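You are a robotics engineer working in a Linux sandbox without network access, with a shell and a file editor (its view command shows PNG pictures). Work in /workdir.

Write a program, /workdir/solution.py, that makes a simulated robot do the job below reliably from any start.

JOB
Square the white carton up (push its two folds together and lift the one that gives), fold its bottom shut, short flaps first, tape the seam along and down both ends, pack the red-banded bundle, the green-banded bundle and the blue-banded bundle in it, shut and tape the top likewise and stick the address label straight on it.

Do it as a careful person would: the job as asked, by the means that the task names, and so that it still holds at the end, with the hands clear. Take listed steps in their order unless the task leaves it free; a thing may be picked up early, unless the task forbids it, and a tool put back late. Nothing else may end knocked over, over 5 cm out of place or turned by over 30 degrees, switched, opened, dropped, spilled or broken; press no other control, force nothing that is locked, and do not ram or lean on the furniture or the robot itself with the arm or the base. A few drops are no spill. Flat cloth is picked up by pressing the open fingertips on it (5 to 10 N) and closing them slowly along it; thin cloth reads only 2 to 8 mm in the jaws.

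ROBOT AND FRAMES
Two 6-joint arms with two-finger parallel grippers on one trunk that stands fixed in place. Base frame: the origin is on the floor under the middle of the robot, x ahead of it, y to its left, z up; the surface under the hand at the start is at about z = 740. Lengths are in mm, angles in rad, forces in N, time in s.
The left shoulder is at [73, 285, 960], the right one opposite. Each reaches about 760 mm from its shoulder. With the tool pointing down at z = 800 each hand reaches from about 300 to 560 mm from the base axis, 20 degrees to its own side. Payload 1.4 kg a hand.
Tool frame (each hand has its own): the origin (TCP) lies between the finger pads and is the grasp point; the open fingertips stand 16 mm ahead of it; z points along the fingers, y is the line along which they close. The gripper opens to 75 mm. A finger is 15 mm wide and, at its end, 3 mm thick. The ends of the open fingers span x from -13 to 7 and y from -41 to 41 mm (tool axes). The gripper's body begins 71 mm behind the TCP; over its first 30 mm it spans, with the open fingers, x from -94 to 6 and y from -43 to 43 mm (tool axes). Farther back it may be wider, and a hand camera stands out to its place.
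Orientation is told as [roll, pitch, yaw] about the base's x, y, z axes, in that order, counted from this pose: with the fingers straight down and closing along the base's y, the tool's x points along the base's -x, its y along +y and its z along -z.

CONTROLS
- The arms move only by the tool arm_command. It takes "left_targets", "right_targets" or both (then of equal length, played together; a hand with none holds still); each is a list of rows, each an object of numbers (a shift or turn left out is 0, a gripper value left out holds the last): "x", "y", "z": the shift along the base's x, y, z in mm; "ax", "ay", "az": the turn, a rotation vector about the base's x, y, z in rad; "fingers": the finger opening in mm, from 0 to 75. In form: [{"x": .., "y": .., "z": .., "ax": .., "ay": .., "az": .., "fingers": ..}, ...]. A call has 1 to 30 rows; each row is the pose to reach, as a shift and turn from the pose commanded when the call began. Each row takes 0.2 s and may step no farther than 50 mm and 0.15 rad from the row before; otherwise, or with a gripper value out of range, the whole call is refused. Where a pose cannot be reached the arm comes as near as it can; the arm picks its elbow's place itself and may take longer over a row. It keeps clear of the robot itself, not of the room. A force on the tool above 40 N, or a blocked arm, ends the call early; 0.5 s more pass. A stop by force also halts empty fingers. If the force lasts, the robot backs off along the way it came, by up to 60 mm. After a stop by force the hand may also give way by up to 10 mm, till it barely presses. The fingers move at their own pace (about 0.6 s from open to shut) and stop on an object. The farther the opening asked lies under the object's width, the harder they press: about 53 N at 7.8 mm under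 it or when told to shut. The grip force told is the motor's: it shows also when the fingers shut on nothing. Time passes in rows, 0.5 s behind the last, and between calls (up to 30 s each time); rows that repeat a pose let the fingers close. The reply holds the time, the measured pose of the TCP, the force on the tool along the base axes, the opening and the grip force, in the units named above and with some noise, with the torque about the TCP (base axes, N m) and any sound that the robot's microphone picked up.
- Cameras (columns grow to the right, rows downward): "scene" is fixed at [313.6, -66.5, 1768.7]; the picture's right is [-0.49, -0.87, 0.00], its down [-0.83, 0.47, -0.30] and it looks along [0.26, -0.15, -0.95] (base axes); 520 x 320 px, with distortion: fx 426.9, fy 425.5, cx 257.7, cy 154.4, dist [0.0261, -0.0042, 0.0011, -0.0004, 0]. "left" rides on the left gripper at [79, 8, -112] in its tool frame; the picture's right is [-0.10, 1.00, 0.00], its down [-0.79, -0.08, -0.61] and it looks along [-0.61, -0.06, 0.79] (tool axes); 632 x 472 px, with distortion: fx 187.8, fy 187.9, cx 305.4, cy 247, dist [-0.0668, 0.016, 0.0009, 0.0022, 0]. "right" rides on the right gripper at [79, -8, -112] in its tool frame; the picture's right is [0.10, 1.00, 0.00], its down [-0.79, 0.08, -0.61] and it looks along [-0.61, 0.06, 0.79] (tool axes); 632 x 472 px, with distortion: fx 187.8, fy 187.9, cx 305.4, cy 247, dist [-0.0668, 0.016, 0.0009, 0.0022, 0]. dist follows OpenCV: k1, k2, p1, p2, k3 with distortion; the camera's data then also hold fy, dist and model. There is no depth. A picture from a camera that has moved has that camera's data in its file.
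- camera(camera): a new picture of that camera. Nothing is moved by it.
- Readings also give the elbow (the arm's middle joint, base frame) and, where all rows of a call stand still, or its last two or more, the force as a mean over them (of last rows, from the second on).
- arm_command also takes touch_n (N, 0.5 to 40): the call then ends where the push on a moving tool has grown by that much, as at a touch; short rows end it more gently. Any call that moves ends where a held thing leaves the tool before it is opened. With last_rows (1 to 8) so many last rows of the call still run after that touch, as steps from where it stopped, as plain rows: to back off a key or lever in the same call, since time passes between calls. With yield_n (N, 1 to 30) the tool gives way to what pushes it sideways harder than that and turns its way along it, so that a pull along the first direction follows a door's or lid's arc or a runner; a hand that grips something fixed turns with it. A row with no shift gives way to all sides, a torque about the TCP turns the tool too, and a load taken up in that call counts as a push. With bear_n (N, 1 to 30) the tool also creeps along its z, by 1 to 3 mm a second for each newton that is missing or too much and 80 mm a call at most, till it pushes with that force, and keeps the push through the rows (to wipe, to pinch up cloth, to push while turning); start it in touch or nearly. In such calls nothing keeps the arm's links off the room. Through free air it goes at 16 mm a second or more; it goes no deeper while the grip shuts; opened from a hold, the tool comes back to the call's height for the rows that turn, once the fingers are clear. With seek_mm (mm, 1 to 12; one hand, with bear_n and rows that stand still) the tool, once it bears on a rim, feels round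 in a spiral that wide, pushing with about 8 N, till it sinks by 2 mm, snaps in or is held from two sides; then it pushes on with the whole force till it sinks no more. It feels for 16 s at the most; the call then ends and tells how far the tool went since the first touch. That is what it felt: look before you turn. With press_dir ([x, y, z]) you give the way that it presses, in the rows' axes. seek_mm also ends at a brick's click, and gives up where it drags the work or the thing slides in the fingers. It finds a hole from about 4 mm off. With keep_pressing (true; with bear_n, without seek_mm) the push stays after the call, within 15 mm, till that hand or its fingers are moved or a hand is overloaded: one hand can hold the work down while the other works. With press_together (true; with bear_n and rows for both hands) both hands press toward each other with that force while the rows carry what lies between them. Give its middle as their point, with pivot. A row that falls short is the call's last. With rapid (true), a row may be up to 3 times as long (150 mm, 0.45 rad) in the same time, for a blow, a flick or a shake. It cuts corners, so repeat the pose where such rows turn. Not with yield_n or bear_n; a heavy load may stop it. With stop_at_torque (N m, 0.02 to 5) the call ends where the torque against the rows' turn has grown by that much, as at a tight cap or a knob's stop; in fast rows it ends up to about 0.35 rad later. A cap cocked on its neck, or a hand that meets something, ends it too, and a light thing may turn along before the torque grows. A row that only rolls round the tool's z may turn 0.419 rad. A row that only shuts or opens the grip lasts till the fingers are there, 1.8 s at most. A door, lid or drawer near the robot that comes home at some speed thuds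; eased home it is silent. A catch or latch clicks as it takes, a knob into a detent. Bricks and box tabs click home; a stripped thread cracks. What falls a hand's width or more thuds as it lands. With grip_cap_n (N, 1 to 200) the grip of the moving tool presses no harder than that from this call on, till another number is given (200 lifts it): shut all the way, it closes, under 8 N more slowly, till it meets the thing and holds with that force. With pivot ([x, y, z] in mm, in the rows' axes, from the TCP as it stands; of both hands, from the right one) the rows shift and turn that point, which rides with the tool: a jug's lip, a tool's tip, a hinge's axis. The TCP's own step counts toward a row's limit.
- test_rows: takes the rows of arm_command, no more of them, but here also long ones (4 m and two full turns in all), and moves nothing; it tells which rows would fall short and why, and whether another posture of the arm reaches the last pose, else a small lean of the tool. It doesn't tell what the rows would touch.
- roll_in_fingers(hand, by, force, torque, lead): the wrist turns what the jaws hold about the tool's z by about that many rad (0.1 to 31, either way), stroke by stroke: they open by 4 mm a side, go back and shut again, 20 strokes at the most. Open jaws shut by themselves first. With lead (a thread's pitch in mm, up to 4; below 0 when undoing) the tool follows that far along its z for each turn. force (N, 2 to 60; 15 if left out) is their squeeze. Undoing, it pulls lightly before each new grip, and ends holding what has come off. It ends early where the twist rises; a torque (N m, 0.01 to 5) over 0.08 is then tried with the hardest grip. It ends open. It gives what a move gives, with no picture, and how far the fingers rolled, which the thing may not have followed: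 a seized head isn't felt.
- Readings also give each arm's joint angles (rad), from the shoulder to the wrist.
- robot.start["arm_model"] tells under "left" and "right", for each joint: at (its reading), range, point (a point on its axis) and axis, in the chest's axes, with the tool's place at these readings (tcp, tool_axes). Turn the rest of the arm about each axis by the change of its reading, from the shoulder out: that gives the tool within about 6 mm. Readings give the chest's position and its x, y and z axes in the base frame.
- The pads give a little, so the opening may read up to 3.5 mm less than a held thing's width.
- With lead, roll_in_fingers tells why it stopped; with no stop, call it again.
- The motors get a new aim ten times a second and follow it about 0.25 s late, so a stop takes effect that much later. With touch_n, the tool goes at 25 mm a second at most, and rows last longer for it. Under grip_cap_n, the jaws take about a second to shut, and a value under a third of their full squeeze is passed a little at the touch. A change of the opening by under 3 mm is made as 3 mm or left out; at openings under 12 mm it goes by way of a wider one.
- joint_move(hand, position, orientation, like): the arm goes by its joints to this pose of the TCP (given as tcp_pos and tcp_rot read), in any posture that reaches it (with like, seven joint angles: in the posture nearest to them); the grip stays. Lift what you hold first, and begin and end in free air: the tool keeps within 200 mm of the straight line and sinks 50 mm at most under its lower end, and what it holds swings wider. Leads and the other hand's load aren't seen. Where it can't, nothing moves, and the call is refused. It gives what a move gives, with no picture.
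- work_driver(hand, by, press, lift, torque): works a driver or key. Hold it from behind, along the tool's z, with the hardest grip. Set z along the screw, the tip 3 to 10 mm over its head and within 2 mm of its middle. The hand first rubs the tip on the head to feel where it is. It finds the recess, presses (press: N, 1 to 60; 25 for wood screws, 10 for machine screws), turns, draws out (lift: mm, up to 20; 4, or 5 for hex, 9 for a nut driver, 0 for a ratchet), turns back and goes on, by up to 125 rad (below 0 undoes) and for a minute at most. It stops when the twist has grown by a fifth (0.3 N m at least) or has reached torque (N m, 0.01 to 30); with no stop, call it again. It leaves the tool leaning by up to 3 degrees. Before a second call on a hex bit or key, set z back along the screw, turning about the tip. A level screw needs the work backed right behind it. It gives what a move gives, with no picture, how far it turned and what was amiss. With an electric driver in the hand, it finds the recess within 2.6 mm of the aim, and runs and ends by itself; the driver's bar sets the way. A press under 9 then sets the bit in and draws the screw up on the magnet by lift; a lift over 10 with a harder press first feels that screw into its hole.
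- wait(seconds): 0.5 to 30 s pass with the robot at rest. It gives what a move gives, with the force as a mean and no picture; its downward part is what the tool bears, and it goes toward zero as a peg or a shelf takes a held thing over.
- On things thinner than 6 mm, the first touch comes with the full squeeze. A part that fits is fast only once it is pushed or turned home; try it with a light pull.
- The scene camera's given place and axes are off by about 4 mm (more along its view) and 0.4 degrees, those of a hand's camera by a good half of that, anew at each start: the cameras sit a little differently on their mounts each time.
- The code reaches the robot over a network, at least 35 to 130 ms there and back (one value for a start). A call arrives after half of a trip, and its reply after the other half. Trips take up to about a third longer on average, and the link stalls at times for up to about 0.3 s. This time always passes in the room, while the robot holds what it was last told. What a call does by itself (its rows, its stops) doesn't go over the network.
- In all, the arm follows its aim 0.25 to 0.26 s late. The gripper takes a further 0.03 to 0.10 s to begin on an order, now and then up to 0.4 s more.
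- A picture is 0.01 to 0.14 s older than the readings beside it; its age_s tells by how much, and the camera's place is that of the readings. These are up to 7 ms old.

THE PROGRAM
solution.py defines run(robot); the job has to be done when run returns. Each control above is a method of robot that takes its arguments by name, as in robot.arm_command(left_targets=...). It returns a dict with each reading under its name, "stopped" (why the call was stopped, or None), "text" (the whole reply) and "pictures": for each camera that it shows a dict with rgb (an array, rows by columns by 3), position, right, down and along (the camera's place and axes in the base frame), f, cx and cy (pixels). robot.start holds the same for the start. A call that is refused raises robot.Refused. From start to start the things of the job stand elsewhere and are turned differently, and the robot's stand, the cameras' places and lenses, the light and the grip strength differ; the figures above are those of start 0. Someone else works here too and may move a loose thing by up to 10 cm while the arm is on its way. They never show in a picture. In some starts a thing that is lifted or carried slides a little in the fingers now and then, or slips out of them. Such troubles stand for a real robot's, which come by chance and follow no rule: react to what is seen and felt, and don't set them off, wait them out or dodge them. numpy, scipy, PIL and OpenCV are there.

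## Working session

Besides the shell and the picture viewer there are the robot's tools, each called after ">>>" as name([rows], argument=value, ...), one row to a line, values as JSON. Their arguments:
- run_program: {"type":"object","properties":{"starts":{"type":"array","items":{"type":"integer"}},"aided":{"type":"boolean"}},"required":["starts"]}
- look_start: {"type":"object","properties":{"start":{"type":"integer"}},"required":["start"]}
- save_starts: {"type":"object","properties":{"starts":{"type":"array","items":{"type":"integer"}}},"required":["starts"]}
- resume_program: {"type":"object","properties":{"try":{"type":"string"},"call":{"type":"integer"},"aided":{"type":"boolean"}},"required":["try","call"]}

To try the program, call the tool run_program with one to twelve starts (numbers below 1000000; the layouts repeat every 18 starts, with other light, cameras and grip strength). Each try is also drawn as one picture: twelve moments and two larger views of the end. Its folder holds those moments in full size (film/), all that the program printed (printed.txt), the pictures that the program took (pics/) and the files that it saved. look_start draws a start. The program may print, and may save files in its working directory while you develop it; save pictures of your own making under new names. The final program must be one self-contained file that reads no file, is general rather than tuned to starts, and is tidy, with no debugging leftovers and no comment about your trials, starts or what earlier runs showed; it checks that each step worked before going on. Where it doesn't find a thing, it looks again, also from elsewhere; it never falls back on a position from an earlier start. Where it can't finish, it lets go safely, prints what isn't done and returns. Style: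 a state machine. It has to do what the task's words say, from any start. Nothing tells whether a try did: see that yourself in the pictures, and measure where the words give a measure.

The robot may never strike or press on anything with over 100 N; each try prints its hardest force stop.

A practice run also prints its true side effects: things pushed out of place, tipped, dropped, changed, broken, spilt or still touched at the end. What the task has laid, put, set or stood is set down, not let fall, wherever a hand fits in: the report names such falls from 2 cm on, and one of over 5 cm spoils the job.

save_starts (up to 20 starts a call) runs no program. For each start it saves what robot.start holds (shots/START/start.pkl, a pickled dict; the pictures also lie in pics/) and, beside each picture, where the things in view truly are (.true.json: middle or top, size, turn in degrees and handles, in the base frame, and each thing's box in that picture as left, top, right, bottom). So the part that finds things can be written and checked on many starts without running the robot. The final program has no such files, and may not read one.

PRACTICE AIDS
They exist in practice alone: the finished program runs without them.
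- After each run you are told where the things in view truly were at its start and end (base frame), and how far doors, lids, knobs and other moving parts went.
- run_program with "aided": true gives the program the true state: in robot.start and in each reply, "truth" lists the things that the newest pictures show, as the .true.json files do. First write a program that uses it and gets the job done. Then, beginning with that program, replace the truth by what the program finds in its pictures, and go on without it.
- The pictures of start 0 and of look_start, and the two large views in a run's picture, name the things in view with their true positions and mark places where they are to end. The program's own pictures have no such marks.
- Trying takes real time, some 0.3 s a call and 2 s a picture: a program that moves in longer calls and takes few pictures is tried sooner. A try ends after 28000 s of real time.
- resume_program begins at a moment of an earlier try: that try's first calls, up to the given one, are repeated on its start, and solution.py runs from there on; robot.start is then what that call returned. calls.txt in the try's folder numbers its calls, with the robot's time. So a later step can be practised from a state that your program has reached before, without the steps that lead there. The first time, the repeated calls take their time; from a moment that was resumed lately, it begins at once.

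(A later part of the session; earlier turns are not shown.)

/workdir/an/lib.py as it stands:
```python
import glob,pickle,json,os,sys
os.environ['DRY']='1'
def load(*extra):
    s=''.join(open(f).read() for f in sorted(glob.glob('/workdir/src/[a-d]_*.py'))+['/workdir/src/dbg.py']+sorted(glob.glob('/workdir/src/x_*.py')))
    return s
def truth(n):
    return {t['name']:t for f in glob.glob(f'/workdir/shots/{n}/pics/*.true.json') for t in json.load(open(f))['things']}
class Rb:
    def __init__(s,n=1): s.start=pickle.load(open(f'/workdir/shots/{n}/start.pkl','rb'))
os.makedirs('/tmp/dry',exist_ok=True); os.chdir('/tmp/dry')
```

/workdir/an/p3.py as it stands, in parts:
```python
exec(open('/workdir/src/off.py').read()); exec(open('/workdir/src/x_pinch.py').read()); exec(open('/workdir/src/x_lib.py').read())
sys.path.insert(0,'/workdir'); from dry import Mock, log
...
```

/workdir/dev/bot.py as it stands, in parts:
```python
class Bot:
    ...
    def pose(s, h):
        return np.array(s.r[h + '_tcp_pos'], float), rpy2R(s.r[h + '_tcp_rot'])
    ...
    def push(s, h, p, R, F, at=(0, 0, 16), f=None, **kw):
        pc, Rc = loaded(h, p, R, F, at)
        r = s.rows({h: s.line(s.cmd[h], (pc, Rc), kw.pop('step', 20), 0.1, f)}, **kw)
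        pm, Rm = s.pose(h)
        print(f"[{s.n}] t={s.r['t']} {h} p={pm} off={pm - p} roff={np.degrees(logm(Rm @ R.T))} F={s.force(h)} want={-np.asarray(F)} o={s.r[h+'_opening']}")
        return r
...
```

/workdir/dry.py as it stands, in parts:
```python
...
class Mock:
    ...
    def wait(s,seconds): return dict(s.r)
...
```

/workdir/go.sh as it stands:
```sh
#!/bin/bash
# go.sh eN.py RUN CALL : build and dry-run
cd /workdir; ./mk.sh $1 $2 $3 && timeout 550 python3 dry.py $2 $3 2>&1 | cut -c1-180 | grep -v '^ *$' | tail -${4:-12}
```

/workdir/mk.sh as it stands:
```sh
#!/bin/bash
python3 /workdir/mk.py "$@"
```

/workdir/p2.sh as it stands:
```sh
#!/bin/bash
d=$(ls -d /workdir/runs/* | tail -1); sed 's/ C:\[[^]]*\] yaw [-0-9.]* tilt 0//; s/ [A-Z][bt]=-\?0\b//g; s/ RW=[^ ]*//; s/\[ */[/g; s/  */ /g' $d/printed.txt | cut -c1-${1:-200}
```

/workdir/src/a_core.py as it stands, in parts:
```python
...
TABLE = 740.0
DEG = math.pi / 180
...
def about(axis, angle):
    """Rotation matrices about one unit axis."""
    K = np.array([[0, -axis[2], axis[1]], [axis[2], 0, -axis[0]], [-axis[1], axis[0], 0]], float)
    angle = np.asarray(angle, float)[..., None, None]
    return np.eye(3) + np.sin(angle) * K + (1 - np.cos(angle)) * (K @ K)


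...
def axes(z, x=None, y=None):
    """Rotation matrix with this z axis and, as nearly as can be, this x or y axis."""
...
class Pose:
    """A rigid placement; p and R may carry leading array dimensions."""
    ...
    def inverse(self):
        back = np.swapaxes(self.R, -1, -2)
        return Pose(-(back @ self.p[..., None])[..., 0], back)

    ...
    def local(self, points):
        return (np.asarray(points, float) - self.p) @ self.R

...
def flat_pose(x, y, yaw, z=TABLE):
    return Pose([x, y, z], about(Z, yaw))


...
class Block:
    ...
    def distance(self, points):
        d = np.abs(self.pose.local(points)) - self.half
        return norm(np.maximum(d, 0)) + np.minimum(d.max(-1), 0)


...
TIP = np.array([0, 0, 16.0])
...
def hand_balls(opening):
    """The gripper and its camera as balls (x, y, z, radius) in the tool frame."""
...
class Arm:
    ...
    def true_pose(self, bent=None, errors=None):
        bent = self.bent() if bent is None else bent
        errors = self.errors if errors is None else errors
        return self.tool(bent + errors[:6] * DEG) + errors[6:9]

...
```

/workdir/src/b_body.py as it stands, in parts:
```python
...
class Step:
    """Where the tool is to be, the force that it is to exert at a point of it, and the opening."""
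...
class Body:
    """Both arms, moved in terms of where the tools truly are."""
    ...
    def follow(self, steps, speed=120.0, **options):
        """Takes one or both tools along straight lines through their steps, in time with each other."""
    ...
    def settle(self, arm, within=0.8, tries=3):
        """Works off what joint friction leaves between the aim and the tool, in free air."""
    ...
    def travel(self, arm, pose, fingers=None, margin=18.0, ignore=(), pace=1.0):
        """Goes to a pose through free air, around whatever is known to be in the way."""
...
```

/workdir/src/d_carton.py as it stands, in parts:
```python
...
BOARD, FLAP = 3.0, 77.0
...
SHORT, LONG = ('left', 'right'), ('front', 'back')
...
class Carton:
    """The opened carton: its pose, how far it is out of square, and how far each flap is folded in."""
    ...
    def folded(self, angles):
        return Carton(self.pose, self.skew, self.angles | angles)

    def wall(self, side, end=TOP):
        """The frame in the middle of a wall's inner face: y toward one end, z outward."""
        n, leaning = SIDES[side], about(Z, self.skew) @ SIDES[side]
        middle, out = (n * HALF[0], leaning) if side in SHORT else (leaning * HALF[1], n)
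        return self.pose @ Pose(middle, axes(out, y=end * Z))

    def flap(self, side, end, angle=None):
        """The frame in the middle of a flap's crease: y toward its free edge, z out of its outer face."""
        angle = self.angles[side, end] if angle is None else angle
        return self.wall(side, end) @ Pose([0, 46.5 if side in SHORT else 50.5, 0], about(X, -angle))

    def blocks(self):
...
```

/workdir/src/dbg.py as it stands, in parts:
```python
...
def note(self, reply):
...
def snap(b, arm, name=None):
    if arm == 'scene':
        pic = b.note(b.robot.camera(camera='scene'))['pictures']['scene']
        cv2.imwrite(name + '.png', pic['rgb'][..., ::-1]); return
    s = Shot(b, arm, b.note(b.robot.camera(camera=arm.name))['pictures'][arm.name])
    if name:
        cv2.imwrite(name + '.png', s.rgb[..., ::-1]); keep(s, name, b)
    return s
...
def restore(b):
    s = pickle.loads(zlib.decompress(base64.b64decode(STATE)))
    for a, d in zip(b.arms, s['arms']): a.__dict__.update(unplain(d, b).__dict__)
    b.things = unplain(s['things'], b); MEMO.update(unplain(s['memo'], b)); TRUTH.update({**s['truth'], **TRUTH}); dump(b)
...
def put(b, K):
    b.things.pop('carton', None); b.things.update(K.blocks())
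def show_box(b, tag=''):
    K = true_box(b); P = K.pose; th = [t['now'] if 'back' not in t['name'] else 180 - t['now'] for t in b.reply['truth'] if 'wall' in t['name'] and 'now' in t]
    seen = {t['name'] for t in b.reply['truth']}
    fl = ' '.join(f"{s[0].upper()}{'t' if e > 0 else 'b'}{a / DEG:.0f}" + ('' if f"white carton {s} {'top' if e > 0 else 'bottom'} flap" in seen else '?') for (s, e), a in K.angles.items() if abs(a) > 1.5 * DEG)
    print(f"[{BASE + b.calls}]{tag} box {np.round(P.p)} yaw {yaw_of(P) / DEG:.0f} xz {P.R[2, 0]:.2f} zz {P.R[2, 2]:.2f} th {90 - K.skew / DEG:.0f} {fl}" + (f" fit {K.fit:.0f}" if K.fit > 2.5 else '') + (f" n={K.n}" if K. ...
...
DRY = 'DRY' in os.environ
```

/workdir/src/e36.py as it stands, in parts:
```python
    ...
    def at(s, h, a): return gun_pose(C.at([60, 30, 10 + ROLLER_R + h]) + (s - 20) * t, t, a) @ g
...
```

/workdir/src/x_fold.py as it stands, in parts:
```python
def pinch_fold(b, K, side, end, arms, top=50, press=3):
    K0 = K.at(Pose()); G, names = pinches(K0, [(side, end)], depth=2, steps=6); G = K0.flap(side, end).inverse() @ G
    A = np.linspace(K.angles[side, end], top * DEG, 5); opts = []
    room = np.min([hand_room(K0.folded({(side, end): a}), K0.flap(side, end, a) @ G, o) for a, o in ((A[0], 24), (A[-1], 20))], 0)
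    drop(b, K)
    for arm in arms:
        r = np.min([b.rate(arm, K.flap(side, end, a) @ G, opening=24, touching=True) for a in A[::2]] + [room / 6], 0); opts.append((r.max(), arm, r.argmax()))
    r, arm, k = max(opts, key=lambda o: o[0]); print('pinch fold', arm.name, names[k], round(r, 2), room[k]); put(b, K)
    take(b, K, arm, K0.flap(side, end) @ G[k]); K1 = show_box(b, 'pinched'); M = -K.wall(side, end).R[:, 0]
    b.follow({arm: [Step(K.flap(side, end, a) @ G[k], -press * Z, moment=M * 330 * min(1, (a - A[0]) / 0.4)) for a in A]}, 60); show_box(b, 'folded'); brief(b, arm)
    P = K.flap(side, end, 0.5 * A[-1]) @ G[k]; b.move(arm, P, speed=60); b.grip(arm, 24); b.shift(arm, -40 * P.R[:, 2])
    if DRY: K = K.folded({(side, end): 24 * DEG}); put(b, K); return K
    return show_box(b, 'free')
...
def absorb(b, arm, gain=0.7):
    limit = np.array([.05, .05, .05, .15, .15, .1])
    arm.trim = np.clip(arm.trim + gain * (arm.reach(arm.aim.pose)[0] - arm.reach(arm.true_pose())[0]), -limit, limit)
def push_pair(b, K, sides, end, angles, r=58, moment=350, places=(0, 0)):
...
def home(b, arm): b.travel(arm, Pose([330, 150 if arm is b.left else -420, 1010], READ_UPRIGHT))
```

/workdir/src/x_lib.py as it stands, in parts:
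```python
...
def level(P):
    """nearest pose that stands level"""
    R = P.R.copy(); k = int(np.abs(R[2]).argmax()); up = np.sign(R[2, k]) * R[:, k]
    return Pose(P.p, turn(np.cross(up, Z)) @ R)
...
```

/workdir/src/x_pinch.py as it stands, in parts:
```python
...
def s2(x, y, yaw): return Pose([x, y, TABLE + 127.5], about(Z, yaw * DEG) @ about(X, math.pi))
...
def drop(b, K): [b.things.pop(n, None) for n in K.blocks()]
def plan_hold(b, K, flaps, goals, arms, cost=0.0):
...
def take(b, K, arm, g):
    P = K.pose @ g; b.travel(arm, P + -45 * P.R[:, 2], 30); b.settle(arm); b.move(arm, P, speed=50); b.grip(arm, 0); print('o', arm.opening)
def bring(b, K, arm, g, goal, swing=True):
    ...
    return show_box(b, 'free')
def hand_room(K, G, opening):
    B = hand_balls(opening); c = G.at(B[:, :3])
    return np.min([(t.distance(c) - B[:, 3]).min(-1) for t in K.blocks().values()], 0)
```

```bash
cd /workdir && cat > src/e37.py <<'E'
def run(robot):
    b = Body(robot); restore(b); L, R = b.left, b.right
    K = show_box(b); K.pose = level(K.pose); home(b, L); home(b, R)
    arm, g, goal = plan_hold(b, K, [('front', -1), ('back', -1)], [s2(462, -132, -38)], [L, R]); take(b, K, arm, g)
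    K = bring(b, K, arm, g, goal, swing=False); K.pose = level(K.pose); home(b, arm)
    P = push_pair(b, K, ('back', 'front'), -1, (0, 10, 20, 30, 42, 54, 66, 78, 88, 92))
    for a in b.arms: a.trim *= 0
    b.follow({a: [Step(P[a][k][0] + 8 * P[a][k][1].R[:, 2]) for k in (-2, -3, -4, -5, -6)] for a in b.arms}, 80); show_box(b)
    home(b, R); home(b, L); snap(b, L); show_box(b)
    print(' ' * 2500)
E
./go.sh e37.py 045 159 60 | grep -v '^  \|^\['
```

```text
state of call 159
hold left ('front', -1, -89, 67.0, 'free', 45, -1) 1.4 [ 462.  -132.   867.5] -38
o 0.0
push left back 0.71 [1. 1. 1. 1. 1. 1. 1. 1. 1. 1.] [0.61 0.55 0.56 0.61 0.55 0.56]
push right front 0.85 [1. 1. 1. 1. 1. 1. 1. 1. 1. 1.] [ 0.09 -0.7   0.7   0.09 -0.7   0.7 ]
```

>>> resume_program(try="045_start1", call=159, aided=true)

```text
start 1: the program ran to its end; ended at 378 s after 34 calls; force stops 0; side effects: none; picture: runs/049_start1/film.png
truly, at the start (base frame, mm): red-banded bundle middle [689.0, 39.0, 757.0], turned 144.0 degrees; white carton inside top [359.0, -190.0, 818.0], turned -107.0 degrees; green-banded bundle middle [497.0, -15.0, 757.0], turned 33.0 degrees; blue-banded bundle middle [592.0, -75.0, 757.0], turned -135.0 degrees; address label middle [763.0, -82.0, 815.0], turned -155.0 degrees; white carton left bottom flap middle [331.0, -145.0, 748.0], turned to 0.0 degrees (shut 90.0, open 0.0); white carton front bottom flap middle [317.0, -177.0, 742.0], turned to 0.0 degrees (shut 90.0, open 0.0); white carton left wall middle [412.0, -169.0, 748.0], turned to 2.0 degrees (shut 90.0, open 0.0); white carton back bottom flap middle [274.0, -321.0, 751.0], turned to 0.0 degrees (shut 90.0, open 0.0); white carton back wall middle [359.0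, -346.0, 751.0], turned to 178.0 degrees (shut 90.0, open 0.0); white carton left top flap middle [494.0, -193.0, 748.0], turned to 0.0 degrees (shut 90.0, open 0.0); white carton front top flap middle [487.0, -228.0, 742.0], turned to 0.0 degrees (shut 90.0, open 0.0); white carton back top flap middle [444.0, -372.0, 751.0], turned to 0.0 degrees (shut 90.0, open 0.0); red tape gun middle [199.0, -571.0, 769.0], turned -15.0 degrees; carton leaflet middle [647.0, -493.0, 873.0], turned -129.0 degrees
truly, at the end (base frame, mm): white carton middle [402.0, -235.0, 866.0], turned -28.0 degrees; red-banded bundle middle [722.0, 73.0, 757.0], turned 138.0 degrees; white carton inside top [438.0, -167.0, 911.0], turned -28.0 degrees; green-banded bundle middle [615.0, 103.0, 757.0], turned 42.0 degrees; blue-banded bundle middle [664.0, 22.0, 757.0], turned -132.0 degrees; address label middle [763.0, -82.0, 815.0], turned -155.0 degrees; white carton front bottom flap middle [404.0, -232.0, 955.0], turned to 4.9 degrees (shut 90.0, open 0.0); white carton left wall middle [340.0, -115.0, 866.0], turned to 88.8 degrees (shut 90.0, open 0.0); white carton left bottom flap middle [374.0, -134.0, 917.0], turned to 83.7 degrees (shut 90.0, open 0.0); white carton right bottom flap middle [506.0, -202.0, 921.0], turned to 77.7 degrees (shut 90.0, open 0.0); white carton back bottom flap middle [474.0, -105.0, 955.0], turned to 7.5 degrees (shut 90.0, open 0.0); red tape gun middle [199.0, -571.0, 769.0], turned -15.0 degrees; white carton front top flap middle [402.0, -235.0, 778.0], turned to 0.1 degrees (shut 90.0, open 0.0); white carton back wall middle [476.0, -100.0, 866.0], turned to 91.2 degrees (shut 90.0, open 0.0); white carton right wall middle [538.0, -220.0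, 866.0], turned to 88.8 degrees (shut 90.0, open 0.0); white carton left top flap middle [341.0, -116.0, 782.0], turned to 1.2 degrees (shut 90.0, open 0.0)
truly, parts that move: white carton left bottom flap turns from 90 (shut) to 0 (open) degrees: 0 at the start, 0 to 147.5 on the way, 83.7 at the end; white carton front bottom flap turns from 90 (shut) to 0 (open) degrees: 0 at the start, -3.7 to 18 on the way, 4.9 at the end; white carton left wall turns from 90 (shut) to 0 (open) degrees: 2 at the start, 2 to 91.1 on the way, 88.8 at the end; white carton back bottom flap turns from 90 (shut) to 0 (open) degrees: 0 at the start, -4.1 to 20.8 on the way, 7.5 at the end; white carton back wall turns from 90 (shut) to 0 (open) degrees: 178 at the start, 88.9 to 178 on the way, 91.2 at the end; white carton left top flap turns from 90 (shut) to 0 (open) degrees: 0 at the start, 0 to 1.3 on the way, 1.2 at the end; white carton front top flap turns from 90 (shut) to 0 (open) degrees: 0 at the start, -3.4 to 1.2 on the way, 0.1 at the end; white carton back top flap turns from 90 (shut) to 0 (open) degrees: 0 at the start, 0 to 5.7 on the way, 0.8 at the end
```

```bash
cd /workdir && ./p2.sh
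```

```text
[159] box [444. -188. 866.] yaw -77 xz -0.00 zz -1.00 th 87 Lb84 Rb78 Bt2
hold left ('front', -1, -89, 67.0, 'free', 45, -1) 1.4 [462. -132. 867.5] -38
o 2.7
[167]grip box [441. -189. 867.] yaw -77 xz 0.00 zz -1.00 th 87 Lb84 Rb78
[168]up box [435. -183. 884.] yaw -77 xz -0.03 zz -1.00 th 87 Lb84 Rb78 Fb-2
[169]there box [453. -131. 889.] yaw -39 xz -0.02 zz -1.00 th 87 Lb84 Rb78 Fb-2
[170]down box [456. -137. 867.] yaw -39 xz 0.00 zz -1.00 th 87 Lb84 Rb78 Fb-2
 l [344. -140. 971.] off[-3. 0. -3.] F[-1. 2. -3.]
[172]free box [457. -136. 866.] yaw -39 xz -0.00 zz -1.00 th 87 Lb84 Rb78
push left back 0.71 [1. 1. 1. 1. 1. 1. 1. 1. 1. 1.] [0.62 0.54 0.56 0.62 0.54 0.56]
push right front 0.83 [1. 1. 1. 1. 1. 1. 1. 1. 1. 1.] [0.07 -0.71 0.7 0.07 -0.71 0.7 ]
[180]0 box [454. -140. 866.] yaw -39 xz -0.00 zz -1.00 th 87 Lb84 Rb78
 [0. 56. 8.] [-2. 58. 3.] [5. -1. -3.] [2. 1. -1.] 3.0 3.0
[181]10 box [454. -140. 866.] yaw -39 xz 0.00 zz -1.00 th 88 Lb84 Rb78 Fb8 Bb5
 [-0. 55. 8.] [0. 58. 1.] [4. -2. -6.] [2. 1. -5.] 4.0 1.0
[182]20 box [455. -141. 866.] yaw -40 xz -0.00 zz -1.00 th 90 Lb84 Rb78 Fb16 Bb12
 [0. 54. 8.] [-2. 57. 0.] [2. -1. -7.] [-0. -1. -8.] 7.0 4.0
[183]30 box [457. -139. 866.] yaw -39 xz -0.00 zz -1.00 th 90 Lb84 Rb78 Fb16 Bt3 Bb12
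 [-1. 54. 8.] [-2. 49. 1.] [0. -3. -10.] [-1. -1. -12.] 18.0 14.0
[184]42 box [459. -136. 866.] yaw -40 xz -0.00 zz -1.00 th 89 Lb84 Rb79 Ft-3 Fb18 Bt6 Bb11
 [-4. 51. 8.] [-2. 48. 1.] [-2. -4. -15.] [-1. -3. -16.] 34.0 18.0
[185]54 box [477. -129. 866.] yaw -48 xz 0.00 zz -1.00 th 91 Lb84 Rb80 Ft-3 Fb11 Bt4 Bb21
 [-7. 48. 9.] [-16. 10. 4.] [-2. -2. -16.] [-3. -1. -16.] 55.0 37.0
STOP 186 stopped in row 3 (left hand): the arm was blocked; the commanded pose is now the measured one
[186]66 box [475. -135. 866.] yaw -50 xz -0.00 zz -1.00 th 89 Lb84 Rb78 Fb5 Bb7
 [-6. 48. 8.] [-21. 0. 5.] [-0. -0. -2.] [-0. -1. -2.] 0.0 0.0
STOP 187 stopped in row 10 (left hand): the arm was blocked; the commanded pose is now the measured one
[187]78 box [478. -135. 866.] yaw -50 xz -0.00 zz -1.00 th 89 Lb84 Rb78 Fb6 Bb8
 [-9. 46. 9.] [-24. -6. 7.] [1. -1. -1.] [-0. -1. -1.] 0.0 0.0
STOP 188 stopped in row 11 (left hand): the arm was blocked; the commanded pose is now the measured one
[188]88 box [481. -133. 866.] yaw -50 xz -0.00 zz -1.00 th 89 Lb84 Rb78 Ft-2 Fb9 Bt2 Bb8
 [-12. 33. 12.] [-22. -16. 5.] [-1. 1. -2.] [-0. -1. -2.] 0.0 0.0
STOP 189 stopped in row 11 (left hand): the arm was blocked; the commanded pose is now the measured one
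[189]92 box [482. -131. 866.] yaw -48 xz -0.00 zz -1.00 th 89 Lb84 Rb78 Fb9 Bb9
 [-15. 32. 11.] [-22. -18. 4.] [-0. -1. -0.] [0. -0. -1.] 0.0 0.0
[190] box [458. -128. 874.] yaw -36 xz 0.04 zz -1.00 th 91 Lb84 Rb78 Fb7 Bb12
[193] box [439. -168. 866.] yaw -28 xz -0.00 zz -1.00 th 89 Lb84 Rb78 Fb5 Bb7
 
```

```bash
cd /workdir && cat > src/e38.py <<'E'
def run(robot):
    b = Body(robot); restore(b); L, R = b.left, b.right
    K = show_box(b); K.pose = level(K.pose); sides = ('back', 'front'); r = 60
    rot = {a: a.aim.pose.R for a in b.arms}
    for F, n in ((8, 3), (11, 3), (14, 8)):
        for _ in range(n):
            steps = {}
            for a, s in zip(b.arms, sides):
                f = K.flap(s, -1, K2.angles[s, -1] if 'K2' in dir() else 14 * DEG); steps[a] = [Step(Pose(f.at([0, r, 5]) - rot[a] @ TIP, rot[a]), -F * f.R[:, 2])]
            b.follow(steps, 60); b.note(robot.wait(seconds=2)); snap(b, L); K2 = show_box(b, F)
            if K2.angles['front', -1] + K2.angles['back', -1] > 80 * DEG: break
    print(' ' * 2500)
E
./go.sh e38.py 049 182 2
```

```text
state of call 182
[221]14 box [ 455. -141.  866.] yaw -40 xz -0.00 zz -1.00 th 90 Lb84 Rb78 Fb16 Bb12
[224]14 box [ 455. -141.  866.] yaw -40 xz -0.00 zz -1.00 th 90 Lb84 Rb78 Fb16 Bb12
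```

>>> resume_program(try="049_start1", call=182, aided=true)

```text
start 1: the program ran to its end; ended at 404 s after 42 calls; force stops 0; side effects: order carton back bottom is still touched; picture: runs/050_start1/film.png
truly, at the start (base frame, mm): red-banded bundle middle [689.0, 39.0, 757.0], turned 144.0 degrees; white carton inside top [359.0, -190.0, 818.0], turned -107.0 degrees; green-banded bundle middle [497.0, -15.0, 757.0], turned 33.0 degrees; blue-banded bundle middle [592.0, -75.0, 757.0], turned -135.0 degrees; address label middle [763.0, -82.0, 815.0], turned -155.0 degrees; white carton left bottom flap middle [331.0, -145.0, 748.0], turned to 0.0 degrees (shut 90.0, open 0.0); white carton front bottom flap middle [317.0, -177.0, 742.0], turned to 0.0 degrees (shut 90.0, open 0.0); white carton left wall middle [412.0, -169.0, 748.0], turned to 2.0 degrees (shut 90.0, open 0.0); white carton back bottom flap middle [274.0, -321.0, 751.0], turned to 0.0 degrees (shut 90.0, open 0.0); white carton back wall middle [359.0, -346.0, 751.0], turned to 178.0 degrees (shut 90.0, open 0.0); white carton left top flap middle [494.0, -193.0, 748.0], turned to 0.0 degrees (shut 90.0, open 0.0); white carton front top flap middle [487.0, -228.0, 742.0], turned to 0.0 degrees (shut 90.0, open 0.0); white carton back top flap middle [444.0, -372.0, 751.0], turned to 0.0 degrees (shut 90.0, open 0.0); red tape gun middle [199.0, -571.0, 769.0], turned -15.0 degrees; carton leaflet middle [647.0, -493.0, 873.0], turned -129.0 degrees
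truly, at the end (base frame, mm): white carton middle [363.0, -289.0, 866.0], turned -19.0 degrees; red-banded bundle middle [722.0, 73.0, 757.0], turned 138.0 degrees; white carton inside top [388.0, -216.0, 911.0], turned -19.0 degrees; green-banded bundle middle [615.0, 103.0, 757.0], turned 42.0 degrees; blue-banded bundle middle [664.0, 22.0, 757.0], turned -132.0 degrees; address label middle [763.0, -82.0, 815.0], turned -155.0 degrees; white carton back bottom flap middle [417.0, -149.0, 955.0], turned to 6.1 degrees (shut 90.0, open 0.0); white carton right bottom flap middle [461.0, -241.0, 918.0], turned to 82.3 degrees (shut 90.0, open 0.0); white carton back wall middle [418.0, -146.0, 867.0], turned to 91.9 degrees (shut 90.0, open 0.0); white carton front bottom flap middle [366.0, -278.0, 954.0], turned to 17.3 degrees (shut 90.0, open 0.0); white carton left bottom flap middle [320.0, -194.0, 916.0], turned to 86.5 degrees (shut 90.0, open 0.0); white carton right wall middle [496.0, -254.0, 867.0], turned to 88.1 degrees (shut 90.0, open 0.0); white carton left wall middle [285.0, -180.0, 867.0], turned to 88.1 degrees (shut 90.0, open 0.0); white carton back top flap middle [418.0, -145.0, 778.0], turned to -0.3 degrees (shut 90.0, open 0.0); white carton right top flap middle [496.0, -254.0, 782.0], turned to 0.1 degrees (shut 90.0, open 0.0); white carton front top flap middle [363.0, -288.0, 778.0], turned to 1.4 degrees (shut 90.0, open 0.0)
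truly, parts that move: white carton left bottom flap turns from 90 (shut) to 0 (open) degrees: 0 at the start, 0 to 86.6 on the way, 86.5 at the end; white carton front bottom flap turns from 90 (shut) to 0 (open) degrees: 0 at the start, -2 to 32.1 on the way, 17.3 at the end; white carton left wall turns from 90 (shut) to 0 (open) degrees: 2 at the start, 2 to 89.5 on the way, 88.1 at the end; white carton back bottom flap turns from 90 (shut) to 0 (open) degrees: 0 at the start, -1.4 to 15.4 on the way, 6.1 at the end; white carton back wall turns from 90 (shut) to 0 (open) degrees: 178 at the start, 90.5 to 178 on the way, 91.9 at the end; white carton left top flap turns from 90 (shut) to 0 (open) degrees: 0 at the start, 0 to 1.3 on the way, 1.2 at the end; white carton front top flap turns from 90 (shut) to 0 (open) degrees: 0 at the start, -0.1 to 3.2 on the way, 1.4 at the end; white carton back top flap turns from 90 (shut) to 0 (open) degrees: 0 at the start, -0.3 to 1.6 on the way, -0.3 at the end
```

```bash
cd /workdir && ./p2.sh
```

```text
[182] box [455. -141. 866.] yaw -39 xz -0.00 zz -1.00 th 90 Lb84 Rb78 Fb16 Bb12
[185]8 box [452. -144. 866.] yaw -39 xz 0.00 zz -1.00 th 90 Lb84 Rb79 Ft2 Fb16 Bb12
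[188]8 box [451. -144. 866.] yaw -38 xz -0.00 zz -1.00 th 89 Lb84 Rb79 Ft2 Fb17 Bb12
[191]8 box [451. -145. 866.] yaw -38 xz 0.00 zz -1.00 th 89 Lb84 Rb79 Ft2 Fb18 Bb12
[194]11 box [449. -146. 866.] yaw -37 xz 0.00 zz -1.00 th 89 Lb84 Rb80 Ft2 Fb22 Bb12
[197]11 box [448. -146. 866.] yaw -37 xz -0.00 zz -1.00 th 89 Lb85 Rb81 Ft2 Fb24 Bb13
[200]11 box [447. -148. 866.] yaw -36 xz -0.00 zz -1.00 th 89 Lb86 Rb82 Ft3 Fb28 Bb15
[203]14 box [390. -219. 866.] yaw -20 xz -0.00 zz -1.00 th 88 Lb87 Rb82 Ft3? Fb17 Bb6
[206]14 box [390. -217. 867.] yaw -20 xz 0.00 zz -1.00 th 88 Lb87 Rb82 Ft3? Fb17 Bb6
[209]14 box [390. -217. 867.] yaw -20 xz 0.00 zz -1.00 th 88 Lb87 Rb82 Ft3? Fb17 Bb6
[212]14 box [390. -217. 867.] yaw -19 xz 0.00 zz -1.00 th 88 Lb87 Rb82 Ft3? Fb17 Bb6
[215]14 box [390. -217. 867.] yaw -19 xz 0.00 zz -1.00 th 88 Lb87 Rb82 Ft3? Fb17 Bb6
[218]14 box [390. -217. 866.] yaw -19 xz -0.00 zz -1.00 th 88 Lb87 Rb82 Ft3? Fb17 Bb6
[221]14 box [390. -217. 866.] yaw -19 xz -0.00 zz -1.00 th 88 Lb86 Rb82 Ft3? Fb17 Bb6
[224]14 box [390. -217. 866.] yaw -19 xz -0.00 zz -1.00 th 88 Lb86 Rb82 Ft3? Fb17 Bb6
 
```

```bash
cd /workdir && cat > src/x_iron.py <<'E'
IRON = Pose([-7, 0, 16], axes([-0.725, 0, 0.69], y=Y))    # the flat back of the fingers: x toward the tips, z out of it
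def stack(P): return Pose([p.p for p in P], [p.R for p in P])
def iron_pose(spot, way, lean, back):
    """The back of the fingers lies on a spot, this far behind their tips, which point along way; lean tilts its push."""
    return Pose(spot, axes(lean - Z, x=way)) @ Pose([back, 0, 0]) @ IRON.inverse()
def iron_arc(K, side, end, angles, way, s=0, back=25, slope=0.3):
    out = []; inward = -K.wall(side).R[:, 2]
    for phi in angles:
        out.append(iron_pose(K.flap(side, end, phi).at([s, FLAP, BOARD * math.sin(phi)]), way, inward * slope * max(0, 1 - phi / (50 * DEG)), back))
    return out
E
cat > an/g3.py <<'E'
import sys; sys.path.insert(0,'/workdir/an')
from lib import *
exec(load()); b=Body(Rb()); L,R=b.arms
ch=lambda v:'#' if v>0.95 else str(int(v*10)) if v>0 else '.'
A=np.array([0,25,50,90])*DEG
def rate(arm,P): return b.rate(arm,stack(P),opening=0,ignore=('arm',)).min()
def pair(arm,K,first,second,end,s=0,turns=(0,-12,12)):
    best=-1
    for d in turns:
        way=about(Z,d*DEG)@K.wall(second).R[:,2]
        best=max(best,rate(arm,iron_arc(K,first,end,A,way,s)+iron_arc(K,second,end,A,way,-s)))
    return best
print('short L(l>r) L(r>l) R(l>r) R(r>l) | long L(b>f) L(f>b) R(b>f) R(f>b)')
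for name,end in (('S2',-1),('up',1)):
 for yaw in (-100,-80,-60,-40,-20):
  print(name,'yaw',yaw,'  y=',list(range(-250,1,50)))
  for x in (400,450,500):
    row=[]
    for y in range(-250,1,50):
      K=Carton(s2(x,y,yaw) if end<0 else flat_pose(x,y,yaw*DEG,TABLE+53.5)); F,B=('front','back') if end<0 else ('back','front')
      row.append(''.join(ch(pair(a,K,*o,end)) for a in (L,R) for o in (SHORT,SHORT[::-1]))+'|'+''.join(ch(max(pair(a,K,*o,end,s,(0,-25,25,-45,45)) for s in (-60,0,60))) for a in (L,R) for o in ((B,F),(F,B))))
    print('   ',x,'  '.join(row))
E
python3 an/g3.py
```

```text
short L(l>r) L(r>l) R(l>r) R(r>l) | long L(b>f) L(f>b) R(b>f) R(f>b)
S2 yaw -100   y= [-250, -200, -150, -100, -50, 0]
    400 ....|...#  ....|...#  ....|...8  ....|...8  ....|...8  ....|...3
    450 ....|...4  ....|...8  ....|....  ....|...3  ....|...3  ....|....
    500 ....|....  ....|....  ....|....  ....|....  ....|....  ....|....
S2 yaw -80   y= [-250, -200, -150, -100, -50, 0]
    400 ....|...3  ....|...8  ....|...5  ....|...2  ....|...1  ....|.3..
    450 ....|...1  ....|...2  ....|...0  ....|....  ....|....  ....|....
    500 ....|....  ....|....  ....|....  ....|....  ....|....  ....|....
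S2 yaw -60   y= [-250, -200, -150, -100, -50, 0]
    400 ....|...8  ....|...6  ....|...6  ....|....  ....|....  ....|.2..
    450 ....|...5  ....|...4  ....|....  ....|....  ....|....  ....|.4..
    500 ....|....  ....|....  ....|....  ....|....  ....|....  ....|....
S2 yaw -40   y= [-250, -200, -150, -100, -50, 0]
    400 ....|...#  ....|...9  ....|...#  ....|...1  ....|...1  ....|0...
    450 ....|...#  ..1.|...2  ....|...1  ....|...0  ....|....  ....|....
    500 ....|...4  ....|....  ....|....  ....|....  ....|....  ....|....
S2 yaw -20   y= [-250, -200, -150, -100, -50, 0]
    400 ....|...4  ....|....  ....|...8  ....|...7  ..0.|1...  ....|4...
    450 ....|...4  ....|....  ....|...#  ....|...3  ....|3...  ....|....
    500 ....|...1  ....|....  ....|...0  ....|....  ....|....  ....|....
up yaw -100   y= [-250, -200, -150, -100, -50, 0]
    400 ...2|...#  ...1|...#  ...4|...#  ....|...#  ....|...#  6...|.6.#
    450 ....|...9  ....|...#  ...7|...#  ....|...5  ....|...#  ....|...#
    500 ....|...6  ...0|...5  ...3|...4  ...3|....  ....|....  ....|....
up yaw -80   y= [-250, -200, -150, -100, -50, 0]
    400 ....|...3  ....|...8  ....|...#  ...3|...#  ....|.#.#  ...6|.#.6
    450 ....|...1  ....|...2  ....|...#  ....|...7  ...1|...5  ....|.#..
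    500 ....|....  ....|....  ....|....  ....|....  ....|....  ....|....
up yaw -60   y= [-250, -200, -150, -100, -50, 0]
    400 ..1.|...#  ....|...#  ....|...6  ....|....  ....|.4.3  ....|6#..
    450 ..0.|...#  ....|...8  ..1.|...7  ....|....  ....|19..  ....|.6..
    500 ....|...6  ....|...7  ....|....  ....|....  ....|.4..  ....|....
up yaw -40   y= [-250, -200, -150, -100, -50, 0]
    400 ....|...#  ..4.|...#  ..0.|...#  ..4.|...#  ....|...5  ....|05..
    450 ....|...#  ..1.|...#  ..5.|...#  ..0.|...5  ....|.5..  ....|6...
    500 ....|...#  ....|...3  ..7.|...1  ....|....  ....|1...  ....|....
up yaw -20   y= [-250, -200, -150, -100, -50, 0]
    400 ....|..35  ....|...#  ....|...#  ....|...#  ..4.|1..#  ..3.|72.#
    450 ....|...4  ....|...#  ....|...#  ....|...#  ....|4..3  ....|#4..
    500 ....|...4  ....|...#  ....|...#  ....|...6  ....|8...  ....|0...
```

```bash
cd /workdir && cat >> src/x_fold.py <<'E'
def fork_pose(K, side, end, turn_, s, height, opening, gap=1.0):
    """Jaws astride a wall, the outer finger beside it; height of the tips over the crease."""
    W = K.wall(side, end); R = W.R @ turn_
    return Pose(W.at([s, 46.5 + height, BOARD + gap - opening / 2]) - R @ TIP, R)
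def crease(b, K, arm, side, end):
    opts = []; K2 = K.folded({(side, end): 170 * DEG}); K0 = K2.at(Pose()); drop(b, K)
    for tau in (-15, -8, 0, 8, 15):
        for sg in (1, -1):
            T = about(Z, tau * DEG) @ axes(-Y, y=sg * Z)
            for s in range(-50, 51, 5):
                P = stack([fork_pose(K, side, end, T, s, h, o) for h, o in ((40, 55), (-28, 40), (-28, 14))])
                others = [t for n, t in K2.blocks().items() if side not in n]; B = hand_balls(40); c = P[1:].at(B[:, :3])
                room = np.min([(t.distance(c) - B[:, 3]).min() for t in others]); opts.append((min(b.rate(arm, P, opening=40).min(), room / 10), tau, s, T, room))
    r, tau, s, T, room = max(opts, key=lambda o: o[0]); print('crease', round(r, 2), tau, s, round(room)); put(b, K)
    b.travel(arm, fork_pose(K, side, end, T, s, 45, 55, 4), 55); b.settle(arm)
    for h, o, F in ((10, 55, 2), (-8, 50, 6), (-20, 45, 6), (-28, 35, 6), (-28, 22, 4), (-28, 11, 3)):
        b.follow({arm: [Step(fork_pose(K, side, end, T, s, h, o, 2), -F * Z, o)] * 2}, 40); K2 = show_box(b, (h, o)); print('     ', np.round(K2.wall(side, end).local(arm.true_pose().at(TIP)) - [0, 46.5, 0]), arm.opening, arm.squeeze)
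        absorb(b, arm, 0.5)
    arm.trim *= 0; b.follow({arm: [Step(fork_pose(K, side, end, T, s, h, o, 4), None, o) for h, o in ((-20, 30), (0, 45), (45, 55))]}, 60)
    if DRY: K = K.folded({(side, end): 92 * DEG}); put(b, K); return K
    return show_box(b, 'free')
E
cat > src/e39.py <<'E'
def run(robot):
    b = Body(robot); restore(b); L, R = b.left, b.right
    K = show_box(b); K.pose = level(K.pose); home(b, L); home(b, R)
    K = crease(b, K, R, 'right', -1); K.pose = level(K.pose); home(b, R)
    K = pinch_fold(b, K, 'back', -1, [L, R], top=75); K.pose = level(K.pose); home(b, L); home(b, R); snap(b, L); show_box(b)
    print(' ' * 2500)
E
./go.sh e39.py 045 159 60 | grep -v '^  \|^\['
```

```text
state of call 159
crease 1.0 8 -40 15
pinch fold left ('back', -1, 105, 60, 'side', 21, 1) -0.24 -1.4397566665730896
o 0.0
```

```bash
cd /workdir && sed -i 's/for a, o in ((A\[0\], 24), (A\[-1\], 20))\]/for a, o in ((A[0], 24), (A[2], 24), (A[-1], 3))]/' src/x_fold.py && ./go.sh e39.py 045 159 60 | grep -v '^  \|^\['
```

```text
state of call 159
crease 1.0 8 -40 15
pinch fold left ('back', -1, 105, 45, 'side', -3, 1) -0.0 -2.220446049250313e-15
o 0.0
```

```bash
cd /workdir && python3 - <<'E'
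s=open('src/x_pinch.py').read()
s=s.replace("def hand_room(K, G, opening):","def hand_room(K, G, opening, skip=None):").replace("for t in K.blocks().values()], 0)","for n, t in K.blocks().items() if n != skip], 0)")
open('src/x_pinch.py','w').write(s)
s=open('src/x_fold.py').read()
s=s.replace("K0.flap(side, end, a) @ G, o) for a, o","K0.flap(side, end, a) @ G, o, f'carton {side} flap {end}') for a, o")
open('src/x_fold.py','w').write(s)
E
./go.sh e39.py 045 159 60 | grep -v '^  \|^\['
```

```text
state of call 159
crease 1.0 8 -40 15
pinch fold left ('back', -1, 105, 60, 'side', 15, 1) 1.0 6.044222032522791
o 0.0
```

>>> resume_program(try="045_start1", call=159, aided=true)

```text
start 1: the program ran to its end; ended at 366 s after 27 calls; force stops 0; side effects: none; picture: runs/051_start1/film.png
truly, at the start (base frame, mm): red-banded bundle middle [689.0, 39.0, 757.0], turned 144.0 degrees; white carton inside top [359.0, -190.0, 818.0], turned -107.0 degrees; green-banded bundle middle [497.0, -15.0, 757.0], turned 33.0 degrees; blue-banded bundle middle [592.0, -75.0, 757.0], turned -135.0 degrees; address label middle [763.0, -82.0, 815.0], turned -155.0 degrees; white carton left bottom flap middle [331.0, -145.0, 748.0], turned to 0.0 degrees (shut 90.0, open 0.0); white carton front bottom flap middle [317.0, -177.0, 742.0], turned to 0.0 degrees (shut 90.0, open 0.0); white carton left wall middle [412.0, -169.0, 748.0], turned to 2.0 degrees (shut 90.0, open 0.0); white carton back bottom flap middle [274.0, -321.0, 751.0], turned to 0.0 degrees (shut 90.0, open 0.0); white carton back wall middle [359.0, -346.0, 751.0], turned to 178.0 degrees (shut 90.0, open 0.0); white carton left top flap middle [494.0, -193.0, 748.0], turned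 to 0.0 degrees (shut 90.0, open 0.0); white carton front top flap middle [487.0, -228.0, 742.0], turned to 0.0 degrees (shut 90.0, open 0.0); white carton back top flap middle [444.0, -372.0, 751.0], turned to 0.0 degrees (shut 90.0, open 0.0); red tape gun middle [199.0, -571.0, 769.0], turned -15.0 degrees; carton leaflet middle [647.0, -493.0, 873.0], turned -129.0 degrees
truly, at the end (base frame, mm): white carton middle [372.0, -211.0, 866.0], turned -76.0 degrees; red-banded bundle middle [722.0, 73.0, 757.0], turned 138.0 degrees; white carton inside top [447.0, -193.0, 911.0], turned -76.0 degrees; green-banded bundle middle [615.0, 103.0, 757.0], turned 42.0 degrees; blue-banded bundle middle [664.0, 22.0, 757.0], turned -132.0 degrees; address label middle [763.0, -82.0, 815.0], turned -155.0 degrees; white carton front bottom flap middle [372.0, -212.0, 955.0], turned to -1.4 degrees (shut 90.0, open 0.0); white carton right bottom flap middle [467.0, -267.0, 913.0], turned to 89.7 degrees (shut 90.0, open 0.0); white carton right wall middle [475.0, -305.0, 866.0], turned to 87.4 degrees (shut 90.0, open 0.0); white carton left wall middle [421.0, -88.0, 866.0], turned to 87.4 degrees (shut 90.0, open 0.0); white carton right top flap middle [475.0, -305.0, 782.0], turned to 0.2 degrees (shut 90.0, open 0.0); white carton back bottom flap middle [501.0, -186.0, 948.0], turned to 36.9 degrees (shut 90.0, open 0.0); white carton left bottom flap middle [428.0, -125.0, 917.0], turned to 84.3 degrees (shut 90.0, open 0.0); red tape gun middle [199.0, -571.0, 769.0], turned -15.0 degrees; white carton front top flap middle [372.0, -211.0, 778.0], turned to 0.0 degrees (shut 90.0, open 0.0); white carton left top flap middle [421.0, -88.0, 782.0], turned to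 1.2 degrees (shut 90.0, open 0.0)
truly, parts that move: white carton left bottom flap turns from 90 (shut) to 0 (open) degrees: 0 at the start, 0 to 88.1 on the way, 84.3 at the end; white carton front bottom flap turns from 90 (shut) to 0 (open) degrees: 0 at the start, -1.4 to 0 on the way, -1.4 at the end; white carton left wall turns from 90 (shut) to 0 (open) degrees: 2 at the start, 2 to 87.4 on the way, 87.4 at the end; white carton back bottom flap turns from 90 (shut) to 0 (open) degrees: 0 at the start, -1.4 to 75.4 on the way, 36.9 at the end; white carton back wall turns from 90 (shut) to 0 (open) degrees: 178 at the start, 92.6 to 178 on the way, 92.6 at the end; white carton left top flap turns from 90 (shut) to 0 (open) degrees: 0 at the start, 0 to 1.3 on the way, 1.2 at the end; white carton front top flap turns from 90 (shut) to 0 (open) degrees: 0 at the start, -0.1 to 0.1 on the way, 0 at the end; white carton back top flap turns from 90 (shut) to 0 (open) degrees: 0 at the start, 0 to 1.6 on the way, 1.1 at the end
```

```bash
cd /workdir && ./p2.sh
```

```text
[159] box [444. -188. 866.] yaw -77 xz -0.00 zz -1.00 th 87 Lb84 Rb78 Bt2
crease 1.0 8 -40 15
[166](10, 55) box [444. -187. 866.] yaw -77 xz -0.00 zz -1.00 th 87 Lb84 Rb81
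 [-40. 10. -23.] 55.5 0.0
[167](-8, 50) box [444. -187. 866.] yaw -77 xz -0.00 zz -1.00 th 87 Lb84 Rb108 fit 3
 [-40. -12. -21.] 50.2 0.1
[168](-20, 45) box [444. -189. 866.] yaw -76 xz -0.00 zz -1.00 th 87 Lb84 Rb118 fit 3
 [-40. -21. -21.] 45.2 0.0
[169](-28, 35) box [443. -188. 866.] yaw -76 xz 0.00 zz -1.00 th 87 Lb84 Rb133 fit 3
 [-40. -28. -16.] 35.3 0.3
STOP 170 stopped in row 3 (right hand): the held thing left the tool; the commanded pose is now the measured one
[170](-28, 22) box [443. -190. 866.] yaw -76 xz 0.00 zz -1.00 th 87 Lb84 Rb148 fit 3
 [-40. -28. -12.] 20.5 3.6
STOP 171 stopped in row 3 (right hand): the held thing left the tool; the commanded pose is now the measured one
[171](-28, 11) box [443. -187. 866.] yaw -76 xz 0.00 zz -1.00 th 87 Lb84 Rb163 fit 3
 [-40. -28. -7.] 11.0 3.7
[172]free box [441. -192. 866.] yaw -75 xz 0.00 zz -1.00 th 87 Lb84 Rb99 fit 3
pinch fold left ('back', -1, 105, 60, 'side', 15, 1) 1.0 6.044222032522791
o 2.7
[179]pinched box [443. -191. 866.] yaw -76 xz 0.00 zz -1.00 th 87 Lb84 Rb99 fit 3
[180]folded box [447. -195. 866.] yaw -76 xz 0.00 zz -1.00 th 87 Lb88 Rb90 Bb75
 l [443. -100. 931.] off[3. -1. -2.] F[0. 1. -3.]
[183]free box [448. -196. 866.] yaw -76 xz -0.00 zz -1.00 th 87 Lb84 Rb90 Bb37
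[186] box [448. -196. 866.] yaw -76 xz -0.00 zz -1.00 th 87 Lb84 Rb90 Bb37
 
```

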